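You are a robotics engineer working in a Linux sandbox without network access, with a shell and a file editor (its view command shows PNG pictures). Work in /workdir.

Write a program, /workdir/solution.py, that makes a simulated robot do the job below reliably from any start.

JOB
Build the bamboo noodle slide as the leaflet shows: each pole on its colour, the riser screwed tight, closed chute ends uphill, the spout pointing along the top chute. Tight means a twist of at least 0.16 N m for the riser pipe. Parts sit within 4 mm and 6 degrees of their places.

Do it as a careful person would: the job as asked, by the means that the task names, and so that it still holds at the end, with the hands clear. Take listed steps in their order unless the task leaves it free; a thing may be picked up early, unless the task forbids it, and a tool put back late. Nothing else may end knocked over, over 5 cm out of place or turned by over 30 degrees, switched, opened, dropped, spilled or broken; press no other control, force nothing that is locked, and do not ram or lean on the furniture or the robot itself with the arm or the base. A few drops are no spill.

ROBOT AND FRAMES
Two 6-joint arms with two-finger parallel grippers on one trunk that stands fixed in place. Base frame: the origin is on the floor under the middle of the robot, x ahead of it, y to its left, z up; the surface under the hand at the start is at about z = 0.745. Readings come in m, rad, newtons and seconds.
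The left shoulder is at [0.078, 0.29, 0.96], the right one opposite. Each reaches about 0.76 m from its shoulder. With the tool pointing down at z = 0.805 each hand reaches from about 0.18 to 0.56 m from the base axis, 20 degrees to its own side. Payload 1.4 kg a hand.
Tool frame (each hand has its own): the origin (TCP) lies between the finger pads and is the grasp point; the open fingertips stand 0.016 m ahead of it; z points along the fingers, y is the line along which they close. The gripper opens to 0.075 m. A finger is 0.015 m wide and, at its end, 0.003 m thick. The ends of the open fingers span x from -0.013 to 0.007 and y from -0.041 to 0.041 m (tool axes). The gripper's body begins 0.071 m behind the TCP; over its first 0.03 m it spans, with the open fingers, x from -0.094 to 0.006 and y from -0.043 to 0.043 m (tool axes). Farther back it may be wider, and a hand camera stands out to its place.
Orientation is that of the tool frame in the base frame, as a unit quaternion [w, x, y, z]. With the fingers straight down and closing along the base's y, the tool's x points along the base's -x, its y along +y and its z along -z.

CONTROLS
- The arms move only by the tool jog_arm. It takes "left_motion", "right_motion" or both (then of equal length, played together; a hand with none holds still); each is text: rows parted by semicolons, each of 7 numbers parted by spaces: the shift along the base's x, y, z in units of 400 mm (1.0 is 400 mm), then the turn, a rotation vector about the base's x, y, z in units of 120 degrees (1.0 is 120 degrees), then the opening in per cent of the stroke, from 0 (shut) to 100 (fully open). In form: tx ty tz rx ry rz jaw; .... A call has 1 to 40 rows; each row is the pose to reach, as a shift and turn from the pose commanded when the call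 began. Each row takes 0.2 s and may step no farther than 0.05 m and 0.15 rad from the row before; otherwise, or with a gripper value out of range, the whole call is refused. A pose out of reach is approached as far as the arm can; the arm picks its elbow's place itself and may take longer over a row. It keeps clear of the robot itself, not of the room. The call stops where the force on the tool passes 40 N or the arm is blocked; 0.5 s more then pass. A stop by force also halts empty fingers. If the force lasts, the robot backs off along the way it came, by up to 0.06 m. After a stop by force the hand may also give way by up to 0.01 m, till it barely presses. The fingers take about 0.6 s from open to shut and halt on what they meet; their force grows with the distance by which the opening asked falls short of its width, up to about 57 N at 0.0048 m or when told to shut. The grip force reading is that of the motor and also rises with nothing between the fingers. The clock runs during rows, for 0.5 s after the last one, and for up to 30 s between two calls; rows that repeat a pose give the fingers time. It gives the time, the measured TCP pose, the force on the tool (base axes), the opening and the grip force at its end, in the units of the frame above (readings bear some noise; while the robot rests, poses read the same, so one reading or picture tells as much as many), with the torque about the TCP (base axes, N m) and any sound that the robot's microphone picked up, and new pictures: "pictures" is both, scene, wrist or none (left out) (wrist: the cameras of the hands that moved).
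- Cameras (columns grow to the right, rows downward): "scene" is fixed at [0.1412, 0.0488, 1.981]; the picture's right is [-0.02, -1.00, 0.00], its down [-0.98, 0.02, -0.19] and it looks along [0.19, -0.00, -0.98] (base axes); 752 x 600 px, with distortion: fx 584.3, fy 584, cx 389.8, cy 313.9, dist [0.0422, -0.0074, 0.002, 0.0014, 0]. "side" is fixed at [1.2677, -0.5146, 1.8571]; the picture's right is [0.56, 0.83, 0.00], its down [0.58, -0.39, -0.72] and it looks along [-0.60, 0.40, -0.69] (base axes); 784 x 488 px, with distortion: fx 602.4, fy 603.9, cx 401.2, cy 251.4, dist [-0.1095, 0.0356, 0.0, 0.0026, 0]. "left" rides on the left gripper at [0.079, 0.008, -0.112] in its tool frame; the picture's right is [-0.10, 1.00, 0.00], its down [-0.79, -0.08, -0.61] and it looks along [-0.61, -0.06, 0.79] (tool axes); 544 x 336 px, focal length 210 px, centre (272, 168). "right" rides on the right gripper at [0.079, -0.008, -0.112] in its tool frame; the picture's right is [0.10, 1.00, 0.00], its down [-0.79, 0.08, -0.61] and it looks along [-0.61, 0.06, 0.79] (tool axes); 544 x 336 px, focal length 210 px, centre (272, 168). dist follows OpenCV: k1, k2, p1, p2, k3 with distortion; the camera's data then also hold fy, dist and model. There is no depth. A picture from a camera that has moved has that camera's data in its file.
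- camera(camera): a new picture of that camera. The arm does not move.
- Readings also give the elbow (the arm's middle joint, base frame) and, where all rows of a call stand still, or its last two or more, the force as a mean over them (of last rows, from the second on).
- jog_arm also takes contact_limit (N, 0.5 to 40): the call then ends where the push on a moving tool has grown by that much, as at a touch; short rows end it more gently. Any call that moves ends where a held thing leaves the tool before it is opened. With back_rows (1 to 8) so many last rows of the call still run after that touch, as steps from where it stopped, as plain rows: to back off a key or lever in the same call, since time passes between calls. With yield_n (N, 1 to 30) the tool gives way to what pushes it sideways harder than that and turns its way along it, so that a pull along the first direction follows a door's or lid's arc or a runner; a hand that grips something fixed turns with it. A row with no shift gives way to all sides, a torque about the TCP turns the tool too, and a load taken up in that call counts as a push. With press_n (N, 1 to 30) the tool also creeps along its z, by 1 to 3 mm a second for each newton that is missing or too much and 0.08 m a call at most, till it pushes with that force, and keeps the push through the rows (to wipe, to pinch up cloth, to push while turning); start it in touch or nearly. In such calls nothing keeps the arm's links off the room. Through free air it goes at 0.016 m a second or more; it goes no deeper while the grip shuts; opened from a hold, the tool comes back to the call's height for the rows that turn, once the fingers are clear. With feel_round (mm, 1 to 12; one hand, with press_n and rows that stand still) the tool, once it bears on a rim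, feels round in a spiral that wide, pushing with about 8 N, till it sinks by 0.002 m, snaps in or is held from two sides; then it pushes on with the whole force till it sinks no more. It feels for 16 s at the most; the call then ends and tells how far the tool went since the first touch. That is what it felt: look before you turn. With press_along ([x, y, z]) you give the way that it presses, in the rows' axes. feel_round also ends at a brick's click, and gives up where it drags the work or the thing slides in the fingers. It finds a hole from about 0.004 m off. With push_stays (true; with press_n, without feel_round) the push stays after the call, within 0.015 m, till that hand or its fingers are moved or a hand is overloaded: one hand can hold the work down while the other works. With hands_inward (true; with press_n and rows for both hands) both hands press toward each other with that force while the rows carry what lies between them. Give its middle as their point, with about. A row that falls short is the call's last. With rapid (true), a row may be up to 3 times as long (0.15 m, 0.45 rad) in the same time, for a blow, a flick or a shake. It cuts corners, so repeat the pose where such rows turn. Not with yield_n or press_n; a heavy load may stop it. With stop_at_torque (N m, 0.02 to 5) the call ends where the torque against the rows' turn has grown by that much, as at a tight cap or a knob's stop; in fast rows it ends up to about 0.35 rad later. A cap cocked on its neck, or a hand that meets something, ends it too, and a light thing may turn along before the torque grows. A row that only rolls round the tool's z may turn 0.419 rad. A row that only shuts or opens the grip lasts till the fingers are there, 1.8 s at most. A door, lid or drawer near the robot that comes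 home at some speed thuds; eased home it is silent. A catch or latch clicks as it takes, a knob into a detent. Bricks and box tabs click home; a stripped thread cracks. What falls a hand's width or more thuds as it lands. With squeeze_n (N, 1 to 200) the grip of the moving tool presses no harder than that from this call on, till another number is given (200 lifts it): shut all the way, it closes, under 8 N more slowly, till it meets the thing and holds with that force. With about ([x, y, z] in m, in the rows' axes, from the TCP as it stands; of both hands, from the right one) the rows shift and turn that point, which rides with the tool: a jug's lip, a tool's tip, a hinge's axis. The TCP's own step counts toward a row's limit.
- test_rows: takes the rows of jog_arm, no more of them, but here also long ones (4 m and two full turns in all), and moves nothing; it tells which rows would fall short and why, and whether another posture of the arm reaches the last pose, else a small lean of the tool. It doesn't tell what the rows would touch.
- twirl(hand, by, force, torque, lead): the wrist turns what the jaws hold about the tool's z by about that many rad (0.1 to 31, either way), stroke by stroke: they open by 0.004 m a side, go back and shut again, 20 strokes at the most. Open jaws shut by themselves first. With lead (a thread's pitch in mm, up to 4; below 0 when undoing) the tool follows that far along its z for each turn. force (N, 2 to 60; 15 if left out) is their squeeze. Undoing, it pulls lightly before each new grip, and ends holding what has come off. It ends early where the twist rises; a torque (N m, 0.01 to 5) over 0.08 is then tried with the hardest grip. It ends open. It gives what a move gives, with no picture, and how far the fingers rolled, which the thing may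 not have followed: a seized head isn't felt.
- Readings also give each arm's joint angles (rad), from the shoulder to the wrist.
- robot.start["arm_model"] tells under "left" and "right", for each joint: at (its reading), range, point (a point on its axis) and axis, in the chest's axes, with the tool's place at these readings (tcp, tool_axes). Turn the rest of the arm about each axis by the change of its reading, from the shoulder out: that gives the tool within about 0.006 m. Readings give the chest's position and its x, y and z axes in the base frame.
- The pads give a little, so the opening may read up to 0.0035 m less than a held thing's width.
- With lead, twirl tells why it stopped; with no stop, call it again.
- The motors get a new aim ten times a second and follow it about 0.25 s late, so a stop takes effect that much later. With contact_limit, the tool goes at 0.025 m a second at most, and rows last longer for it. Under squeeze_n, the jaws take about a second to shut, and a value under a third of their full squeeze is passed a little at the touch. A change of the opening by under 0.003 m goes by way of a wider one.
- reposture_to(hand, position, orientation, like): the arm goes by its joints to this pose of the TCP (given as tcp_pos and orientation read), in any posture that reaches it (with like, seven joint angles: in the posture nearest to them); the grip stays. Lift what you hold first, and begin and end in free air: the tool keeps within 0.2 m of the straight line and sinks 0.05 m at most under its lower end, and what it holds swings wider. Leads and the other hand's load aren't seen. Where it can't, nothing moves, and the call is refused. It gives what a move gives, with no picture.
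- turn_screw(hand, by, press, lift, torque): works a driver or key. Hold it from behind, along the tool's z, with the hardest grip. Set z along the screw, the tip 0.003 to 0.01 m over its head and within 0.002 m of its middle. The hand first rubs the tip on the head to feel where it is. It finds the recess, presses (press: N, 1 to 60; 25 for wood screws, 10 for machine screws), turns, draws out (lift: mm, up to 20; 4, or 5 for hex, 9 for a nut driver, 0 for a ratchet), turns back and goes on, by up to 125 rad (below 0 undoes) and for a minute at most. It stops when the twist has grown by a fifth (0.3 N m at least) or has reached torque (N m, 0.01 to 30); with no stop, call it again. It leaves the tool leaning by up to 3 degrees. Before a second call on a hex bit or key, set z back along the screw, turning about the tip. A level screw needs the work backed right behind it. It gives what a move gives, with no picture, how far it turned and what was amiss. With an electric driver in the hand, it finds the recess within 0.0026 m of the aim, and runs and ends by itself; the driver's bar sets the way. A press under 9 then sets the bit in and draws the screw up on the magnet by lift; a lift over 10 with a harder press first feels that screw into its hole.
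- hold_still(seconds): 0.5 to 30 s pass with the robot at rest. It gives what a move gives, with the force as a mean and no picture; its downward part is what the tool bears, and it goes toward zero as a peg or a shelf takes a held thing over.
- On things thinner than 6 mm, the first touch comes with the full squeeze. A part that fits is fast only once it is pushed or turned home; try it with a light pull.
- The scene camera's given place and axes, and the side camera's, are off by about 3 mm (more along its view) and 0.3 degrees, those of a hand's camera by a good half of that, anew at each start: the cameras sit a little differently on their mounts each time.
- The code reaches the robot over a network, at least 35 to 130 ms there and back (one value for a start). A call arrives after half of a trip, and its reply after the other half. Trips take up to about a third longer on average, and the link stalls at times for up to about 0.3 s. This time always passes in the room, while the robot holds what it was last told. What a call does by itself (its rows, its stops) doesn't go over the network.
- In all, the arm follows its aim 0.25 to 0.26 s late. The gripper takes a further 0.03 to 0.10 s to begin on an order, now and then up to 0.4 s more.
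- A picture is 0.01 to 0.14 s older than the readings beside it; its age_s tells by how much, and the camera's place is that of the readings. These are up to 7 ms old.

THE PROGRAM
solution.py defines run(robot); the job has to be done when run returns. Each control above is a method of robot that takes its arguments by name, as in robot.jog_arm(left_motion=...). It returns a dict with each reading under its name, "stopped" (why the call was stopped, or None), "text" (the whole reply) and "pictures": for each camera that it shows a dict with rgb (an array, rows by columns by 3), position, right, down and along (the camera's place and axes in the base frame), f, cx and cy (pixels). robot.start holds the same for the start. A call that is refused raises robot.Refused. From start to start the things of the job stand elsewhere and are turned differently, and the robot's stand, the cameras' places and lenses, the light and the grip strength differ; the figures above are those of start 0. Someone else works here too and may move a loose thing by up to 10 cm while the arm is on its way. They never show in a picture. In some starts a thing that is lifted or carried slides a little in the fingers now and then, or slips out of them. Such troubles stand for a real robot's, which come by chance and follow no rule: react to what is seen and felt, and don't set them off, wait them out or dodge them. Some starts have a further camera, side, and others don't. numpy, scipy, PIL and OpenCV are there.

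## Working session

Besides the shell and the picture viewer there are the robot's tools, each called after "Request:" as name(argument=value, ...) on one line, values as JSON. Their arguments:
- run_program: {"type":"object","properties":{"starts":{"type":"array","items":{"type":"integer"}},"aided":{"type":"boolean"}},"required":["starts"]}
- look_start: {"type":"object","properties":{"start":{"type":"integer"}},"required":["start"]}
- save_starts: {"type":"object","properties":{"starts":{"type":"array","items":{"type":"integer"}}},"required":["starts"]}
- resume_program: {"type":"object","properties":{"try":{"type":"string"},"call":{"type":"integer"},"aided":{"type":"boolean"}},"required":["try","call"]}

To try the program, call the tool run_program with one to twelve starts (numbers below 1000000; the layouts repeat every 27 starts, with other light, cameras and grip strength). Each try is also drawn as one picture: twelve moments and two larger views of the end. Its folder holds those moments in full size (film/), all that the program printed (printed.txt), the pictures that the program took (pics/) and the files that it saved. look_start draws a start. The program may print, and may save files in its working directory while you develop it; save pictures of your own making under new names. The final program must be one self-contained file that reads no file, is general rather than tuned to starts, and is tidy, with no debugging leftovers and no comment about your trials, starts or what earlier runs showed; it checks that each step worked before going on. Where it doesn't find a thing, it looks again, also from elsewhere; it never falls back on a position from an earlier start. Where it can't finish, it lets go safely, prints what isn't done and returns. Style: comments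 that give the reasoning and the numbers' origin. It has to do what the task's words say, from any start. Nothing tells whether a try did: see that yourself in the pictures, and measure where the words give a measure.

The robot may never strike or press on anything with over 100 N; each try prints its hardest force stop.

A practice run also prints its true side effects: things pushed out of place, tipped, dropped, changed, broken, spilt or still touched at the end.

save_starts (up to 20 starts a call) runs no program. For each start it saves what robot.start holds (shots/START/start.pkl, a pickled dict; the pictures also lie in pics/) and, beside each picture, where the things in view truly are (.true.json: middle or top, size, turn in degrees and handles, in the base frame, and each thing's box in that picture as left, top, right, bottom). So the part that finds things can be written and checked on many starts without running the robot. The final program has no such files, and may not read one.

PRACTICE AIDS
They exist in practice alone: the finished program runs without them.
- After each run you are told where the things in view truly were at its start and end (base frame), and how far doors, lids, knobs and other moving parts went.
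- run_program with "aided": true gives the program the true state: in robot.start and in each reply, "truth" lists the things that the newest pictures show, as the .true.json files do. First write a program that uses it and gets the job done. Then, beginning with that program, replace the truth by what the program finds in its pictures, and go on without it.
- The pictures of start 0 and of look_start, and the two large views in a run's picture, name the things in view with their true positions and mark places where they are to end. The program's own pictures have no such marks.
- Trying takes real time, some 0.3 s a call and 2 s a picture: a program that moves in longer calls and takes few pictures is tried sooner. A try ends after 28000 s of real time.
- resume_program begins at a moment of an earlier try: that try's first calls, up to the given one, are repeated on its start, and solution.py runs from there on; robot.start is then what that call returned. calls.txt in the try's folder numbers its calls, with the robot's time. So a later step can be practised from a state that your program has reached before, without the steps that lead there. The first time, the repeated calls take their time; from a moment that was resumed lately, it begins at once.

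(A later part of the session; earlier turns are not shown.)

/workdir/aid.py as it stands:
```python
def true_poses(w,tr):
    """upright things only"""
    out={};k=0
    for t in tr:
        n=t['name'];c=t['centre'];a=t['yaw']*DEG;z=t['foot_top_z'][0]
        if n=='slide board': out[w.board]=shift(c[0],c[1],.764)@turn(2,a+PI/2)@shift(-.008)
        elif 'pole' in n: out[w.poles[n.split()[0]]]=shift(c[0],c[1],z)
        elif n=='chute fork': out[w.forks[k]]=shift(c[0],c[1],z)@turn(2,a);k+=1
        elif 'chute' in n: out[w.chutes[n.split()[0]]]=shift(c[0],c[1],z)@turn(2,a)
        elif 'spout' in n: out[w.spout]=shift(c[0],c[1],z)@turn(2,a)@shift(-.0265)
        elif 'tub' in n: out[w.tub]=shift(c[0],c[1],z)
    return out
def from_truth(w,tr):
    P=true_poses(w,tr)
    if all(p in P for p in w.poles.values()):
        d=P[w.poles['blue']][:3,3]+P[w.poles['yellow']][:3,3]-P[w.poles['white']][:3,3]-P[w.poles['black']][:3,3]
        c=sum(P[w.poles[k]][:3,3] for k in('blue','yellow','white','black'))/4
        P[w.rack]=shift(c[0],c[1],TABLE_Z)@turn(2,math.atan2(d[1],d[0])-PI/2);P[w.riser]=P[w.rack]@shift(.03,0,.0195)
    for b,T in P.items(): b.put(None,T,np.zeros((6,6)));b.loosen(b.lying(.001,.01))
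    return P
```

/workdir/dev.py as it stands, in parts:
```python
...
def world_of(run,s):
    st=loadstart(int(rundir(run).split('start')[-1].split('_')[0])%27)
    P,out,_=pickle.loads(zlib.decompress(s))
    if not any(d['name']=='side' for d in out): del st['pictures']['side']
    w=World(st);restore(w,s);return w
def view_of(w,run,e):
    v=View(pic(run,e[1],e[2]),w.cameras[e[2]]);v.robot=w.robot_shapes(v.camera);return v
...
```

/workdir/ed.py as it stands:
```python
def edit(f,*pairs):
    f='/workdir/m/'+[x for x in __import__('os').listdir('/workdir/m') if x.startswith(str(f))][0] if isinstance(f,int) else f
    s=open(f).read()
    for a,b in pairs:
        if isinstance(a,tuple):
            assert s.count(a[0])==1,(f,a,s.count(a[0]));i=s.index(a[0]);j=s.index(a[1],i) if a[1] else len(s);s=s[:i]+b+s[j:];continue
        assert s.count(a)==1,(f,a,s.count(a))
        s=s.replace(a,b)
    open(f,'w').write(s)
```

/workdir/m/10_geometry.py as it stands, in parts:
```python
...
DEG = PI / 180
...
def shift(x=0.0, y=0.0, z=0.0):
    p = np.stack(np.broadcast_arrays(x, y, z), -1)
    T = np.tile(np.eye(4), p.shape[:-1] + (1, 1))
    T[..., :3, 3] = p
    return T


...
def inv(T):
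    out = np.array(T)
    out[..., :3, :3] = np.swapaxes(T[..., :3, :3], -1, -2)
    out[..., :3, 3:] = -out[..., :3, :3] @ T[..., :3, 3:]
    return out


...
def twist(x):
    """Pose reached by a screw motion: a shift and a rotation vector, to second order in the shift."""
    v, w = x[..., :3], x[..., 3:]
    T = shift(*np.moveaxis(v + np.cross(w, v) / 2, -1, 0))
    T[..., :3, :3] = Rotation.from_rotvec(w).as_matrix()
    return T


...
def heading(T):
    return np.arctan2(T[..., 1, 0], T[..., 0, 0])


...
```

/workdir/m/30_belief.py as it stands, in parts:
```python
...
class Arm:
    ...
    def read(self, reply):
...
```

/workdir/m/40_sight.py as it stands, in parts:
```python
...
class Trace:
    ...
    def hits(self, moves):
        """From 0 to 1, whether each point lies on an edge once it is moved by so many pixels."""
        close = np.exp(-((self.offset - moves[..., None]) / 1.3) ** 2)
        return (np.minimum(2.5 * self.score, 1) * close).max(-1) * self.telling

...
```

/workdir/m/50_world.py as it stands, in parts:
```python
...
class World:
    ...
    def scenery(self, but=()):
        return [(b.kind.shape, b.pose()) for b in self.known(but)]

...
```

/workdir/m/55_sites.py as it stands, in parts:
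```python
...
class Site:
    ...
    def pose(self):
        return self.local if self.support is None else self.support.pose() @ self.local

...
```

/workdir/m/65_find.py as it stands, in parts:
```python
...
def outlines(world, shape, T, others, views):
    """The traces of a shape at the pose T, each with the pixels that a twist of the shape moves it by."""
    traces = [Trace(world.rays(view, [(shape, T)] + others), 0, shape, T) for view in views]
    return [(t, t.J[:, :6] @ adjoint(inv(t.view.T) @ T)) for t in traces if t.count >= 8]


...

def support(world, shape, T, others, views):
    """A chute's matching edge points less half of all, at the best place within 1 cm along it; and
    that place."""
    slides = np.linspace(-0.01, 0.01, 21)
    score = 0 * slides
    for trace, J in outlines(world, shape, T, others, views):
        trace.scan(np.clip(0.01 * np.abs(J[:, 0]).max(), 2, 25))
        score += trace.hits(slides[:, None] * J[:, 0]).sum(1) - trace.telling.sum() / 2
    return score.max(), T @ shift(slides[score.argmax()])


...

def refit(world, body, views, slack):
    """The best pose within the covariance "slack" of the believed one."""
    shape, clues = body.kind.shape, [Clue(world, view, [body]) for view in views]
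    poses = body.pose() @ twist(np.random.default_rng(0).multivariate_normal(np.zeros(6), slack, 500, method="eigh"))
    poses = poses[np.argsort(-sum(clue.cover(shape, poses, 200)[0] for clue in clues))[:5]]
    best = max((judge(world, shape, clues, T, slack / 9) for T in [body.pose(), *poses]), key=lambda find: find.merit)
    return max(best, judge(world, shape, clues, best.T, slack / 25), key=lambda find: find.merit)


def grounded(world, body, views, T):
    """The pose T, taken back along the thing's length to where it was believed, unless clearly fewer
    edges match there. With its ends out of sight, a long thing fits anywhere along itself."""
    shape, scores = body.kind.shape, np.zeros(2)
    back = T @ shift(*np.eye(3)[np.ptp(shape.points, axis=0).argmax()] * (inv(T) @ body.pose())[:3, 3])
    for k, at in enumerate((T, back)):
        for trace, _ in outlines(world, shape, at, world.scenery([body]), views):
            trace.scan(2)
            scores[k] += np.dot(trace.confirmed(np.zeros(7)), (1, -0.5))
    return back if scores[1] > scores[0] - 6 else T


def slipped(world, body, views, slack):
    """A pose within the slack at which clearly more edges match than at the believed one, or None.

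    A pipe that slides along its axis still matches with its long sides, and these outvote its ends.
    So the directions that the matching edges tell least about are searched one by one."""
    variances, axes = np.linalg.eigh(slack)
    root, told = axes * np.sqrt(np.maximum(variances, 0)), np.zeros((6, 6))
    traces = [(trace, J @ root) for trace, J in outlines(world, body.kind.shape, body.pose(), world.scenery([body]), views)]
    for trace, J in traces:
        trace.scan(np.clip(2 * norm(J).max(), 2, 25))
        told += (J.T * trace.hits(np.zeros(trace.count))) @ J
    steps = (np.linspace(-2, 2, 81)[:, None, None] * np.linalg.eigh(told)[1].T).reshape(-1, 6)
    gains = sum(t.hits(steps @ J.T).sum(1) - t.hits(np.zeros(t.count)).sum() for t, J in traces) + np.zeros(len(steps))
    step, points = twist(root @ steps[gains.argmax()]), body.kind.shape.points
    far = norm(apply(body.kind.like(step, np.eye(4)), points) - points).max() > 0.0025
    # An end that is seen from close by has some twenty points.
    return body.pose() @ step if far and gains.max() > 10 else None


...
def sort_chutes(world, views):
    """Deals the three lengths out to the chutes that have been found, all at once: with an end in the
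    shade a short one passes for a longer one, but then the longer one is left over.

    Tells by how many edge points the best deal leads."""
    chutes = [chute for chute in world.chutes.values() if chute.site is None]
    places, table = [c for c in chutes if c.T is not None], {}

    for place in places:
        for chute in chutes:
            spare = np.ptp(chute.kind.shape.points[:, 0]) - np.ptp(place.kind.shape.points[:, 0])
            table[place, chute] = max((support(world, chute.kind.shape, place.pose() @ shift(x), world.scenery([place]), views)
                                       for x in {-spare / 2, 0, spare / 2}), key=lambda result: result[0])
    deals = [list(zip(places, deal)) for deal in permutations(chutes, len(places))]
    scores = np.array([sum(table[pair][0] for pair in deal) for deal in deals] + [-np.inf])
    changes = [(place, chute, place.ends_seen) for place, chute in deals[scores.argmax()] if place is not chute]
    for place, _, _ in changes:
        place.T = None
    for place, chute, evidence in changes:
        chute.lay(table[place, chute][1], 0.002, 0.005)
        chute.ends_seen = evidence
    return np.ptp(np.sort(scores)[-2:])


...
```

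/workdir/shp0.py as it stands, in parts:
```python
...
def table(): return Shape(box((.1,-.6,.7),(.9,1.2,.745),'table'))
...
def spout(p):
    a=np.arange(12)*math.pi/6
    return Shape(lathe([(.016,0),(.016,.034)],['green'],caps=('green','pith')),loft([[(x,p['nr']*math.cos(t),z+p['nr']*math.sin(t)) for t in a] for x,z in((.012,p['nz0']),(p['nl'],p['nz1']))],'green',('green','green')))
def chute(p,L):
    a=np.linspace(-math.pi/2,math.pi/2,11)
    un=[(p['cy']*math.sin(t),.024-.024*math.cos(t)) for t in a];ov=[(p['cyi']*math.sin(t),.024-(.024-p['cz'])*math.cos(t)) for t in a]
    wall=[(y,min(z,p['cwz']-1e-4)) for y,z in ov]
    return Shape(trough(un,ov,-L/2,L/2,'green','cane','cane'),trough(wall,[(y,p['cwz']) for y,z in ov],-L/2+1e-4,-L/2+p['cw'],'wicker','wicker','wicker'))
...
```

View /workdir/v/m.png

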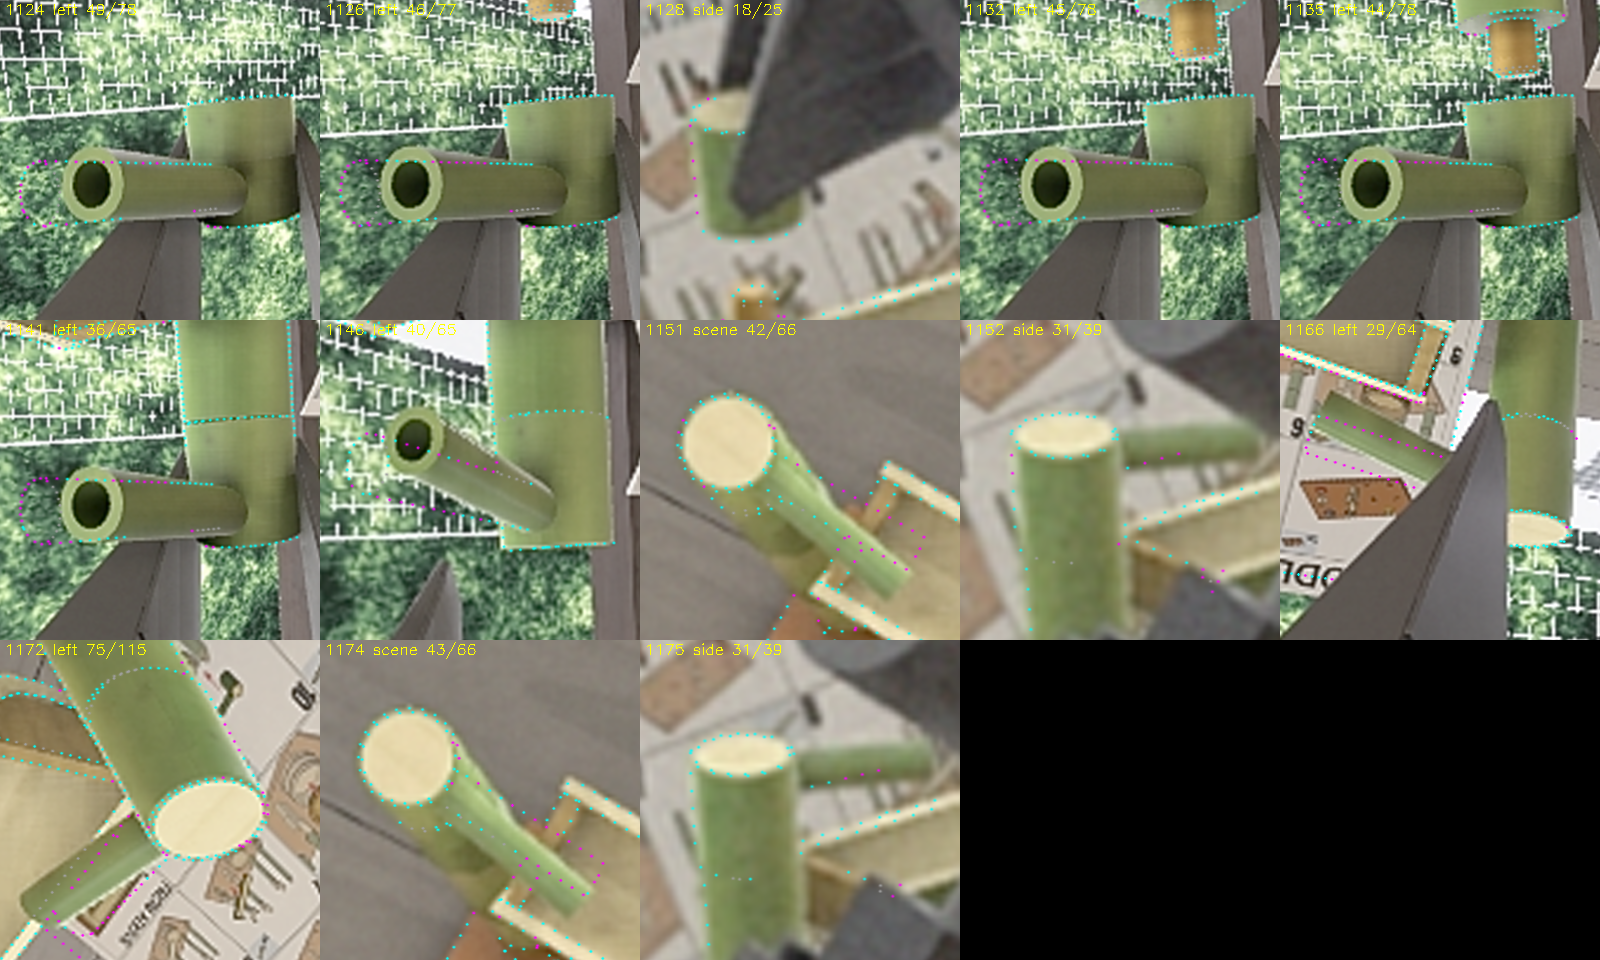

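```bash
cd /workdir; cat > e2.py <<'E'
exec(open('ed.py').read())
edit(65,(('def support(','def refit('),'''SLIDE, SWIVEL = np.array([0.01, 0, 0, 0, 0, 0]), np.array([0, 0, 0, 0, 0, 3 * DEG])


def support(world, body, views, T, play=np.zeros(6), shape=None):
    """The matching edge points less half of all, for the body or another shape in its stead, at the
    best pose within the twist "play" of T; and that pose."""
    steps, score = np.linspace(-1, 1, 21)[:, None] * play, np.zeros(21)
    for trace, J in outlines(world, shape or body.kind.shape, T, world.scenery([body]), views):
        trace.scan(np.clip(np.abs(J @ play).max() + 1, 2, 25))
        score += trace.hits(steps @ J.T).sum(1) - trace.telling.sum() / 2
    return score.max(), T @ twist(steps[score.argmax()])


def strayed(world, body, views, play, reach, margin):
    """A pose, up to "reach" times that twist away, at which clearly more edges match; or None."""
    here = support(world, body, views, body.pose())[0]
    score, T = max((support(world, body, views, body.pose() @ twist(k * play), play) for k in range(1 - reach, reach, 2)),
                   key=lambda result: result[0])
    return T if score > here + margin else None


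'''),
(('def grounded(','def slipped('),'''def grounded(world, body, views, T):
    """The pose T, taken back along the thing's length to where it was believed, unless clearly fewer
    edges match there. With its ends out of sight, a long thing fits anywhere along itself."""
    back = T @ shift(*np.eye(3)[np.ptp(body.kind.shape.points, axis=0).argmax()] * (inv(T) @ body.pose())[:3, 3])
    return back if support(world, body, views, back)[0] > support(world, body, views, T)[0] - 6 else T


'''),
(('            table[place, chute] = max(','    deals = '),'''            table[place, chute] = max((support(world, place, views, place.pose() @ shift(x), SLIDE, chute.kind.shape)
                                       for x in {-spare / 2, 0, spare / 2}), key=lambda result: result[0])
'''))
E
python3 e2.py; cat > e3.py <<'E'
exec(open('dev.py').read())
out=[]
def scan(w,b,vs):
    here=support(w,b,vs,b.pose())[0];s,T=max((support(w,b,vs,b.pose()@twist(k*SWIVEL),SWIVEL) for k in range(-10,11,2)),key=lambda r:r[0])
    return float(s-here),float(heading(inv(b.pose())@T)/DEG)
for run in sys.argv[1:]:
    tr=trace(run);looks=[e for e in tr if e[0]=='look'];k=0
    for m in tr:
        if m[0]!='mark' or m[2]!='cycle': continue
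        k+=1
        w=world_of(run,m[3]);B=[b for b in (*w.forks,w.spout) if b.site]
        if not B or (k%2 and not w.spout.site): continue
        es=[[e for e in looks if e[1]<=m[1] and e[2]==c][-1] for c in w.cameras if c in('scene','side')]
        vs=[view_of(w,run,e) for e in es]
        for b in B:
            h,c=np.sum([e[5].get(b.name+str(b.index.start),(0,0)) for e in es],0)
            out.append(('far',run,m[1],len(vs),b.name+':'+b.parent.name,int(h),int(c),*scan(w,b,vs)))
    for e in looks:
        if e[2] not in('left','right'): continue
        ks=[x for x in e[5] if x.startswith('spout') and e[5][x][1]>55]
        if not ks: continue
        w=world_of(run,e[4]);b=w.spout
        if b.T is None: continue
        out.append(('near',run,e[1],e[2],'spout:'+(b.parent.name if b.parent else '-'),*map(int,e[5][ks[0]]),*scan(w,b,[view_of(w,run,e)])))
    trace.cache_clear()
pickle.dump(out,open('v/yaw_%s.pkl'%sys.argv[1],'wb'));print(len(out))
E
export OMP_NUM_THREADS=1; time (python3 e3.py 024_start60 024_start54 024_start56 024_start57 024_start59 023_start58 & python3 e3.py 024_start64 024_start63 024_start67 024_start68 024_start70 023_start47; wait)
cat > e4.py <<'E'
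import pickle,glob,numpy as np
D=[d for f in glob.glob('v/yaw_*.pkl') for d in pickle.load(open(f,'rb'))]
for kind in('far','near'):
    R=sorted([d for d in D if d[0]==kind and abs(d[-1])>2],key=lambda d:-d[-2]);print(kind,sum(d[0]==kind for d in D),len(R))
    for d in R[:34]: print('  %s %d %s %s %d/%d gain %.1f yaw %.1f'%(d[1][4:],*d[2:]))
E
python3 e4.py
```

```text
435
584
far 461 38
  start60 691 2 fork:white pole 29/69 gain 26.5 yaw 15.0
  start60 812 2 fork:white pole 29/69 gain 23.3 yaw 15.0
  start60 758 2 fork:white pole 31/69 gain 22.9 yaw 15.0
  start60 635 2 fork:white pole 27/65 gain 22.3 yaw 15.0
  start64 1152 2 spout:riser 74/105 gain 17.1 yaw -9.6
  start64 1084 2 spout:riser 74/104 gain 12.5 yaw -7.2
  start64 982 2 spout:riser 75/101 gain 11.3 yaw 4.2
  start64 1019 2 spout:riser 72/105 gain 9.7 yaw -6.9
  start60 955 2 fork:white pole 16/34 gain 7.1 yaw 10.5
  start60 864 2 fork:white pole 21/39 gain 6.2 yaw 11.4
  start68 885 2 spout:riser 77/107 gain 4.8 yaw 3.0
  start60 918 2 fork:white pole 19/34 gain 4.6 yaw 11.1
  start59 964 2 spout:riser 72/85 gain 4.5 yaw -3.0
  start54 798 2 spout:riser 72/85 gain 3.9 yaw 3.0
  start70 548 2 fork:blue pole 24/38 gain 3.5 yaw -3.0
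  start70 798 2 fork:blue pole 13/27 gain 3.3 yaw -3.0
  start70 868 2 fork:blue pole 1/10 gain 3.2 yaw -33.0
  start70 621 2 fork:blue pole 26/39 gain 2.9 yaw -3.0
  start58 848 2 spout:riser 88/119 gain 2.5 yaw 2.1
  start70 868 2 fork:black pole 11/18 gain 1.9 yaw -3.6
  start70 677 2 fork:blue pole 26/40 gain 1.8 yaw -3.0
  start70 868 2 spout:riser 33/46 gain 1.6 yaw 3.0
  start68 774 2 fork:red pole 12/20 gain 1.4 yaw -3.0
  start57 917 2 spout:riser 72/88 gain 1.3 yaw 3.0
  start57 846 2 fork:red pole 22/33 gain 1.0 yaw -3.0
  start63 770 2 fork:red pole 21/38 gain 0.9 yaw 3.0
  start70 868 2 fork:red pole 12/18 gain 0.9 yaw 3.0
  start68 885 2 fork:red pole 12/20 gain 0.5 yaw -3.0
  start63 885 2 fork:blue pole 13/17 gain 0.5 yaw 2.1
  start59 964 2 fork:red pole 23/33 gain 0.4 yaw -3.0
  start63 885 2 fork:red pole 19/34 gain 0.4 yaw 3.0
  start57 917 2 fork:blue pole 14/19 gain 0.3 yaw 9.0
  start54 728 2 fork:white pole 33/42 gain 0.3 yaw 3.0
  start59 874 2 fork:red pole 23/33 gain 0.2 yaw -3.0
near 558 220
  start47 893 left spout:riser 68/163 gain 37.3 yaw -2.7
  start63 269 left spout:- 48/103 gain 22.4 yaw 3.6
  start64 1166 left spout:riser 29/64 gain 22.4 yaw -12.6
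  start63 142 right spout:- 85/118 gain 21.9 yaw -3.0
  start63 255 left spout:- 47/102 gain 21.3 yaw 3.6
  start63 258 left spout:- 52/102 gain 20.8 yaw 3.6
  start63 249 left spout:- 49/102 gain 19.1 yaw 3.6
  start68 852 left spout:- 90/160 gain 18.9 yaw -2.1
  start63 264 left spout:- 53/102 gain 18.9 yaw 3.6
  start63 246 left spout:- 49/102 gain 18.8 yaw 3.6
  start63 142 right spout:- 86/118 gain 18.1 yaw -3.0
  start63 168 right spout:- 89/120 gain 17.9 yaw -3.0
  start64 1032 left spout:riser 63/116 gain 16.9 yaw -16.5
  start58 843 left spout:riser 69/102 gain 16.5 yaw 4.2
  start59 904 left spout:- 94/165 gain 15.3 yaw 27.0
  start59 896 left spout:- 99/164 gain 15.1 yaw 3.6
  start58 481 right spout:- 75/140 gain 14.6 yaw -3.3
  start64 1132 left spout:left 45/78 gain 14.0 yaw -10.2
  start64 1135 left spout:left 44/78 gain 13.6 yaw -10.2
  start58 488 right spout:- 72/150 gain 13.0 yaw -3.0
  start64 1141 left spout:left 36/65 gain 12.6 yaw -9.9
  start64 1097 left spout:riser 81/134 gain 12.5 yaw -21.0
  start70 458 left spout:- 83/105 gain 12.5 yaw -6.0
  start63 161 right spout:- 88/121 gain 12.4 yaw -3.0
  start60 87 left spout:- 64/88 gain 12.2 yaw -9.3
  start64 1067 left spout:left 48/78 gain 12.2 yaw -7.5
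  start64 1064 left spout:left 50/79 gain 12.0 yaw -7.5
  start64 1059 left spout:left 47/79 gain 11.9 yaw -7.5
  start64 1074 left spout:left 38/64 gain 11.8 yaw -7.8
  start58 483 right spout:- 78/148 gain 11.4 yaw -3.6
  start56 930 right spout:riser 61/95 gain 11.4 yaw 30.9
  start57 931 left spout:riser 30/79 gain 11.3 yaw -5.1
  start58 34 right spout:- 1/132 gain 11.1 yaw 28.5
  start47 425 right spout:- 100/148 gain 11.1 yaw 3.0
real	2m42.936s
user	4m24.279s
sys	0m3.725s
```

```bash
cd /workdir; ls; wc -l m/*.py; cat m/65_find.py
```

```text
aid.py
build.py
bundle.py
cal.pkl
calls.py
chk.py
crop.py
crop2.py
dev.py
dims.py
dry.py
e.py
e1.py
e2.py
e3.py
e4.py
e5.py
e6.py
ed.py
fake.py
feas.py
final.py
hpar.pkl
k0.py
lf.py
lf2.py
lit.py
m
m_bak1
m_bak2
m_bak3
m_bak4
m_bak5
m_bak6
m_bak7
m_bak8
mc.py
mkw.py
mont.py
near.py
ov.py
pics
pre.py
qpar.pkl
rec.py
runs
shots
show.sh
shp0.py
sm.py
solution.py
src
start0
stats.py
stiff.py
t.py
t2.py
t21.py
t_flip.py
t_fork.py
t_stiff.py
util.py
v
why.py
worlds.pkl
x
zoom.py
   155 m/10_geometry.py
   333 m/20_shapes.py
   268 m/30_belief.py
   213 m/40_sight.py
   137 m/50_world.py
    78 m/55_sites.py
   383 m/60_plan.py
   343 m/65_find.py
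   157 m/70_rig.py
   199 m/72_lookout.py
   210 m/75_hands.py
   112 m/80_screw.py
   180 m/85_build.py
     4 m/90_run.py
  2772 total
# ----------------------------------------------------------------------------------------- finding

BENCH_AREA = (0.16, -0.68), (0.82, 0.76)


def around(point, reach=0.14):
    """The part of the bench that a thing may have got to; a bystander moves it by 10 cm at most."""
    return np.maximum(point[:2] - reach, BENCH_AREA[0]), np.minimum(point[:2] + reach, BENCH_AREA[1])


def main_paints(shape):
    return tuple(m for m in set(shape.paint) if shape.areas[shape.paint == m].sum() > 0.2 * shape.areas.sum())


class Clue:
    """What a picture shows that the known things do not explain."""

    def __init__(self, world, view, but):
        self.view, self.step = view, 2
        self.scenery = world.scenery(but)
        self.depth, paint, _ = (a.astype(np.float32) for a in world.rays(view, self.scenery).image(self.step))
        self.tint = view.tint(view.rgb[::self.step, ::self.step])
        known = paint > ROBOT
        self.explained = np.maximum(likeness(self.tint, paint.astype(int)) * known, 0.25).astype(np.float32)
        # Paper is nearly as grey as the bench; its print tells it apart.
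        light = self.tint[..., 2]
        busy = cv2.blur(np.minimum(np.abs(light - cv2.blur(light, (3, 3))) / 0.06, 1), (7, 7))
        other = cv2.dilate(((paint > BENCH) | (light > 0.9)).astype(np.uint8), np.ones((5, 5)))
        self.gains = {MATERIAL["paper"]: np.where(other, np.float32(-0.2), busy - 0.3)}

    def gain(self, paint):
        if paint not in self.gains:
            self.gains[paint] = cv2.GaussianBlur(likeness(self.tint, paint) - self.explained, (3, 3), 0.6)
        return self.gains[paint]

    def hint(self, paints, points):
        """The best gain of these materials at or next to the points."""
        if paints not in self.gains:
            self.gains[paints] = cv2.dilate(np.max([self.gain(m) for m in paints], 0), np.ones((3, 3)))
        P = apply(inv(self.view.T), points)
        return sample(self.gains[paints], self.view.pixels(P) / self.step) * self.view.shows(P)

    def cover(self, shape, poses, count):
        """For each pose: how much better the picture is explained with the shape there, and how much
        of it is in sight. Both count as 1 for a shape that is fully seen and large enough."""
        points, normals, paint, area = shape.scatter(count)
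        T = inv(self.view.T) @ poses
        P = apply(T, points)
        facing = -((normals @ np.swapaxes(T[:, :3, :3], 1, 2)) * P).sum(-1)
        pixels = np.maximum(facing, 0) * area * self.view.f[0] ** 2 / np.maximum(P[..., 2], 0.05) ** 3
        uv = self.view.pixels(P) / self.step
        weight = pixels / (pixels.sum(1, keepdims=True) + 200)
        weight *= self.view.shows(P) & (sample(self.depth, np.round(uv)) > P[..., 2] - 0.012)
        gain = np.zeros(weight.shape)
        for m in set(paint):
            gain[:, paint == m] = sample(self.gain(m), uv[:, paint == m])
        return (weight * gain).sum(1), weight.sum(1)


def outlines(world, shape, T, others, views):
    """The traces of a shape at the pose T, each with the pixels that a twist of the shape moves it by."""
    traces = [Trace(world.rays(view, [(shape, T)] + others), 0, shape, T) for view in views]
    return [(t, t.J[:, :6] @ adjoint(inv(t.view.T) @ T)) for t in traces if t.count >= 8]


def fit(world, shape, clues, T, covariance):
    """Moves a shape onto the edges of the pictures: its pose and the counts of Trace.confirmed."""
    taken, counts = np.zeros(6), np.zeros(2)
    for width, reach in ((1, None), (0.4, None), (0, 4), (0, 2.5)):
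        at = T @ twist(taken)
        traces = [Trace(world.rays(c.view, [(shape, at)] + c.scenery), 0, shape, at) for c in clues]
        traces = [t for t in traces if t.count >= 8]
        if not traces:
            break
        jacobians = [adjoint(inv(t.view.T) @ at) for t in traces]
        if reach is None:
            # Many poses are tried at first, so that a nearer but wrong edge does not catch the fit.
            steps = np.random.default_rng(0).multivariate_normal(0 * taken, width ** 2 * covariance, 800, method="eigh")
            votes = np.zeros(len(steps))
            for trace, J in zip(traces, jacobians):
                moves = (steps @ (trace.J[:, :6] @ J).T).astype(np.float32)
                trace.scan(np.clip(2.5 * moves.std() + 1, 2, 25))
                k = slice(None, None, trace.count // 120 + 1)
                miss = (trace.offset[k] - moves[:, k, None]) / (1 + trace.reach / 12)
                votes += (trace.score[k] / (1 + miss ** 2)).max(-1).mean(-1) * trace.count ** 0.5
            T = at @ twist(steps[votes.argmax()])
            continue
        for trace in traces:
            trace.floor[3:6, 3:6] += np.eye(3) * (0.5 / trace.view.f[0]) ** 2
        taken, _, ys = align(traces, jacobians, covariance, taken, reach)
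        counts = np.sum([t.confirmed(y) for t, y in zip(traces, ys)], 0)
    return T @ twist(taken), counts


# A pose, with the shares of the shape's surface and of its edges that the pictures bear out.
Find = namedtuple("Find", "T merit cover edges")
NOTHING = Find(None, 0.0, 0.0, 0.0)


def convincing(found, edges=0.45):
    return found.cover > 0.08 and found.edges > edges


def search(world, body, views, rests=None, area=BENCH_AREA, yaws=None):
    """The pose, flat on the bench within the area, that explains the pictures best.

    Colours pick a few places out of a grid of all places and turns; edges then decide."""
    kind, clues = body.kind, [Clue(world, view, [body]) for view in views]
    shape = Shape(*(moved(b.on_root(), piece) for b in world.things if b.root() is body for piece in b.kind.pieces))
    others = [s for b in world.known([body]) for s in placed(b.kind.solids, b.pose())]
    step = np.clip(shape.radius / 5, 0.007, 0.018)
    places = np.c_[tuple(grid(*(np.arange(a, b, step) for a, b in zip(*area))))]
    paints, ring, guesses = main_paints(shape), wreath(1.4 * shape.radius, TABLE_Z, 0, 12)[:, :3], []

    def surround(clue, x):
        """The same colour all round a place tells of something larger, such as a wooden table."""
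        return np.maximum(clue.hint(paints, np.c_[x[:, :2], 0 * x[:, 0]][:, None] + ring), 0).mean(1)

    for rest in rests or kind.rests[:1]:
        middle = apply(rest, shape.middle)
        period = 2 * PI if abs(rest[2, 2]) < 0.5 else kind.period
        swing = min(1.3 * step / shape.radius, 0.3) if period else 0.0

        def poses(x):
            return (shift(x[:, 0], x[:, 1], level_under(world, x[:, :2], [body])) @ turn(2, x[:, 2])
                    @ shift(-middle[0], -middle[1]) @ rest)

        def score(x, count):
            covers = [np.hstack([c.cover(shape, poses(part), count) for part in np.array_split(x, len(x) // 3000 + 1)]) for c in clues]
            return sum(gain - sight * surround(c, x) for c, (gain, sight) in zip(clues, covers))

        # Only places where some picture has the right colour are worth turning the shape at.
        spots = np.c_[places, level_under(world, places, [body]) + middle[2]]
        hint = sum(c.hint(paints, spots) - surround(c, places) for c in clues)
        k = np.argsort(-hint)[:1500]
        i, yaw = grid(k[hint[k] > 0.1], np.arange(*(yaws or (0, period - 1e-6)), swing) if period else [0.0])
        if not len(i):
            continue
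        x = np.c_[places[i], yaw]
        x = x[np.argsort(-score(x, 60))[:800]]
        x = x[unlike(x, 2 * step, 2 * swing)[:24]]
        for size in (0.6, 0.3):
            moves = np.unique(np.c_[tuple(grid(*[(-1, 0, 1)] * 3))] * [step, step, swing] * size, axis=0)
            tried = x[:, None] + moves
            scores = score(tried.reshape(-1, 3), 160).reshape(len(x), -1)
            x = tried[np.arange(len(x)), scores.argmax(1)]
        for k in np.argsort(-scores.max(1))[unlike(x[np.argsort(-scores.max(1))], 2 * step, 2 * swing)]:
            T = poses(x[k:k + 1])[0]
            if kind.balls is None or gaps(others, apply(T, kind.balls[:, :3]), kind.balls[:, 3]).min() > -0.014:
                guesses.append((scores[k].max(), T, swing))
    guesses.sort(key=lambda guess: -guess[0])

    def fitted(T, swing):
        A = adjoint(inv(T) @ shift(*apply(T, shape.middle)))
        return judge(world, shape, clues, T, A @ spread([0.7 * step] * 2, 0.0003, 0.003, 0.003, 0.7 * swing) @ A.T), swing

    finds = []
    for k, (value, T, swing) in enumerate(guesses[:16]):
        convinced = any(find.edges > 0.65 for find, _ in finds)
        if value < 0.03 or (convinced and (k >= 6 or value < 0.5 * guesses[0][0])):
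            break
        finds.append(fitted(T, swing))
    if not finds:
        return NOTHING
    best, swing = max(finds, key=lambda find: find[0].merit)
    for _ in range(2 if best.edges < 0.8 else 0):
        best = max(best, fitted(best.T, swing)[0], key=lambda find: find.merit)
    return best


def search_askew(world, body, views, area):
    """The same for a part that may lean on other things or lie on top of them, turned anyhow.

    Random poses that cover a spot of the right colour are improved step by step."""
    shape, clues, rng = body.kind.shape, [Clue(world, view, [body]) for view in views], np.random.default_rng(0)
    solids = FURNITURE[:1] + [s for b in world.known([body]) for s in placed(b.kind.solids, b.pose())]
    skin, scale = shape.scatter(80)[0], np.r_[[0.008] * 3, [min(0.012 / shape.radius, 0.3)] * 3]
    spots = rng.uniform((*area[0], TABLE_Z), (*area[1], 1.06), (100000, 3))
    spots = spots[np.minimum(gaps(solids, spots, 0.0), spots[:, 2] - TABLE_Z) < FAR]
    spots = spots[np.argsort(-sum(clue.hint(main_paints(shape), spots) for clue in clues))[:400]]

    def score(poses):
        """It has to touch something, and may not sink into the bench or the board."""
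        points = apply(poses, skin)
        over = points[..., 2] - level_under(world, points[..., :2].reshape(-1, 2)).reshape(len(poses), -1)
        afloat = np.minimum(gaps(solids, points, 0.0), over).min(1)
        return (sum(clue.cover(shape, poses, 80)[0] for clue in clues) / len(clues)
                - 15 * (np.maximum(afloat - 0.004, 0) + np.maximum(-over.min(1) - 0.002, 0)))

    def jitter(poses, size, count):
        return poses[:, None] @ shift(*shape.middle) @ twist(size * scale * rng.normal(size=(count, 6))) @ shift(*-shape.middle)

    poses = shift(*rng.choice(spots, 12000).T)
    poses[:, :3, :3] = Rotation.from_quat(rng.normal(size=(len(poses), 4))).as_matrix()
    poses = poses @ shift(*-rng.choice(skin, len(poses)).T)
    scores = score(poses)
    for size, keep in ((2, 120), (1.4, 80), (1, 60), (1, 40), (0.7, 40), (0.5, 30), (0.3, 30)):
        best = poses[np.argsort(-scores)[:keep]]
        tried = np.concatenate([best[:, None], jitter(best, size, 30)], 1)
        scores = score(tried.reshape(-1, 4, 4)).reshape(keep, -1)
        poses, scores = tried[np.arange(keep), scores.argmax(1)], scores.max(1)
    A = adjoint(shift(*shape.middle))
    slack = A @ spread(0.5 * scale) @ A.T
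    best = max((judge(world, shape, clues, T, slack) for T in poses[np.argsort(-scores)[:10]]), key=lambda found: found.merit)
    return max(best, judge(world, shape, clues, best.T, slack / 2), key=lambda found: found.merit)


def search_fallen(world, body, views, area):
    """A free pose can be bent to match more edges, so it has to beat a flat one clearly."""
    flat = search(world, body, views, body.kind.rests, area)
    askew = NOTHING if flat.edges > 0.8 else search_askew(world, body, views, area)
    say('  fallen', body.name, flat[1:], askew[1:])
    return askew if askew.merit > 1.15 * flat.merit else flat


def judge(world, shape, clues, T, covariance):
    T, (hits, count) = fit(world, shape, clues, T, covariance)
    gain, sight = np.sum([c.cover(shape, T[None], 300) for c in clues], 0)[:, 0]
    edges = hits / (count + 6)
    return Find(T, max(gain, 0) ** 0.5 * edges ** 2, gain / (sight + 0.15), edges)


SLIDE, SWIVEL = np.array([0.01, 0, 0, 0, 0, 0]), np.array([0, 0, 0, 0, 0, 3 * DEG])


def support(world, body, views, T, play=np.zeros(6), shape=None):
    """The matching edge points less half of all, for the body or another shape in its stead, at the
    best pose within the twist "play" of T; and that pose."""
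    steps, score = np.linspace(-1, 1, 21)[:, None] * play, np.zeros(21)
    for trace, J in outlines(world, shape or body.kind.shape, T, world.scenery([body]), views):
        trace.scan(np.clip(np.abs(J @ play).max() + 1, 2, 25))
        score += trace.hits(steps @ J.T).sum(1) - trace.telling.sum() / 2
    return score.max(), T @ twist(steps[score.argmax()])


def strayed(world, body, views, play, reach, margin):
    """A pose, up to "reach" times that twist away, at which clearly more edges match; or None."""
    here = support(world, body, views, body.pose())[0]
    score, T = max((support(world, body, views, body.pose() @ twist(k * play), play) for k in range(1 - reach, reach, 2)),
                   key=lambda result: result[0])
    return T if score > here + margin else None


def refit(world, body, views, slack):
    """The best pose within the covariance "slack" of the believed one."""
    shape, clues = body.kind.shape, [Clue(world, view, [body]) for view in views]
    poses = body.pose() @ twist(np.random.default_rng(0).multivariate_normal(np.zeros(6), slack, 500, method="eigh"))
    poses = poses[np.argsort(-sum(clue.cover(shape, poses, 200)[0] for clue in clues))[:5]]
    best = max((judge(world, shape, clues, T, slack / 9) for T in [body.pose(), *poses]), key=lambda find: find.merit)
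    return max(best, judge(world, shape, clues, best.T, slack / 25), key=lambda find: find.merit)


def grounded(world, body, views, T):
    """The pose T, taken back along the thing's length to where it was believed, unless clearly fewer
    edges match there. With its ends out of sight, a long thing fits anywhere along itself."""
    back = T @ shift(*np.eye(3)[np.ptp(body.kind.shape.points, axis=0).argmax()] * (inv(T) @ body.pose())[:3, 3])
    return back if support(world, body, views, back)[0] > support(world, body, views, T)[0] - 6 else T


def slipped(world, body, views, slack):
    """A pose within the slack at which clearly more edges match than at the believed one, or None.

    A pipe that slides along its axis still matches with its long sides, and these outvote its ends.
    So the directions that the matching edges tell least about are searched one by one."""
    variances, axes = np.linalg.eigh(slack)
    root, told = axes * np.sqrt(np.maximum(variances, 0)), np.zeros((6, 6))
    traces = [(trace, J @ root) for trace, J in outlines(world, body.kind.shape, body.pose(), world.scenery([body]), views)]
    for trace, J in traces:
        trace.scan(np.clip(2 * norm(J).max(), 2, 25))
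        told += (J.T * trace.hits(np.zeros(trace.count))) @ J
    steps = (np.linspace(-2, 2, 81)[:, None, None] * np.linalg.eigh(told)[1].T).reshape(-1, 6)
    gains = sum(t.hits(steps @ J.T).sum(1) - t.hits(np.zeros(t.count)).sum() for t, J in traces) + np.zeros(len(steps))
    step, points = twist(root @ steps[gains.argmax()]), body.kind.shape.points
    far = norm(apply(body.kind.like(step, np.eye(4)), points) - points).max() > 0.0025
    # An end that is seen from close by has some twenty points.
    return body.pose() @ step if far and gains.max() > 10 else None


def unlike(x, distance, angle):
    """Indices of the rows (x, y, turn) that are not close to an earlier one."""
    close = (norm(x[:, None, :2] - x[:, :2]) < distance) & (np.abs(wrap(x[:, None, 2] - x[:, 2])) <= angle)
    return np.flatnonzero(~np.tril(close, -1).any(1))


def find(world, body, views, **how):
    """Searches for a thing that is not yet known and takes it into the world."""
    found = search(world, body, views, **how) if body.T is None else NOTHING
    if convincing(found):
        body.lay(found.T, 0.005, 0.02 + 0.001 / body.kind.shape.radius)
        body.ends_seen = 0.0
    return convincing(found)


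def find_all(world, views):
    """Looks for all that is not yet known, large things first, since they explain most."""
    for body in [world.rack, world.tub, world.strainer] + [world.chutes[s] for s in ("long", "medium", "short")] + [world.spout]:
        find(world, body, views)
    for fork in world.forks:
        if fork.T is None and not find(world, fork, views):
            break
    # The leaflet stands behind the board and faces the robot.
    x, y = world.board.T[:2, 3]
    find(world, world.leaflet, views, area=((x + 0.17, y - 0.35), (x + 0.55, y + 0.35)), yaws=(-0.4, 0.4))


def sort_chutes(world, views):
    """Deals the three lengths out to the chutes that have been found, all at once: with an end in the
    shade a short one passes for a longer one, but then the longer one is left over.

    Tells by how many edge points the best deal leads."""
    chutes = [chute for chute in world.chutes.values() if chute.site is None]
    places, table = [c for c in chutes if c.T is not None], {}

    for place in places:
        for chute in chutes:
            spare = np.ptp(chute.kind.shape.points[:, 0]) - np.ptp(place.kind.shape.points[:, 0])
            table[place, chute] = max((support(world, place, views, place.pose() @ shift(x), SLIDE, chute.kind.shape)
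                                       for x in {-spare / 2, 0, spare / 2}), key=lambda result: result[0])
    deals = [list(zip(places, deal)) for deal in permutations(chutes, len(places))]
    scores = np.array([sum(table[pair][0] for pair in deal) for deal in deals] + [-np.inf])
    changes = [(place, chute, place.ends_seen) for place, chute in deals[scores.argmax()] if place is not chute]
    for place, _, _ in changes:
        place.T = None
    for place, chute, evidence in changes:
        chute.lay(table[place, chute][1], 0.002, 0.005)
        chute.ends_seen = evidence
    return np.ptp(np.sort(scores)[-2:])


def orient(world, chute, view):
    """Turns a chute end for end if the picture says so. The wall at its closed end is browner than
    the cane, by 0.08 or more in log(red / green); half of that parts the two cases."""
    others, cane, wall = world.scenery([chute]), MATERIAL["cane"], MATERIAL["wicker"]
    (_, this, owner), (_, other, _) = (world.rays(view, [(chute.kind.shape, chute.pose() @ turn(2, yaw))] + others).image(1)
                                       for yaw in (0, PI))
    red, this, other = view.tint(view.rgb[owner == 0])[:, 0], this[owner == 0], other[owner == 0]
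    plain = red[(this == cane) & (other == cane)]
    for sign, end in ((1, red[(this == wall) & (other == cane)]), (-1, red[(this == cane) & (other == wall)])):
        if len(plain) > 50 and len(end):
            chute.ends_seen += sign * np.clip((end.mean() - np.median(plain)) / 0.04 - 1, -1, 1) * min(len(end) / 40, 1)
    if chute.ends_seen < 0:
        chute.put(chute.parent, chute.pose() @ turn(2, PI), chute.lying(0.003, 0.015))
        chute.ends_seen *= -1
```

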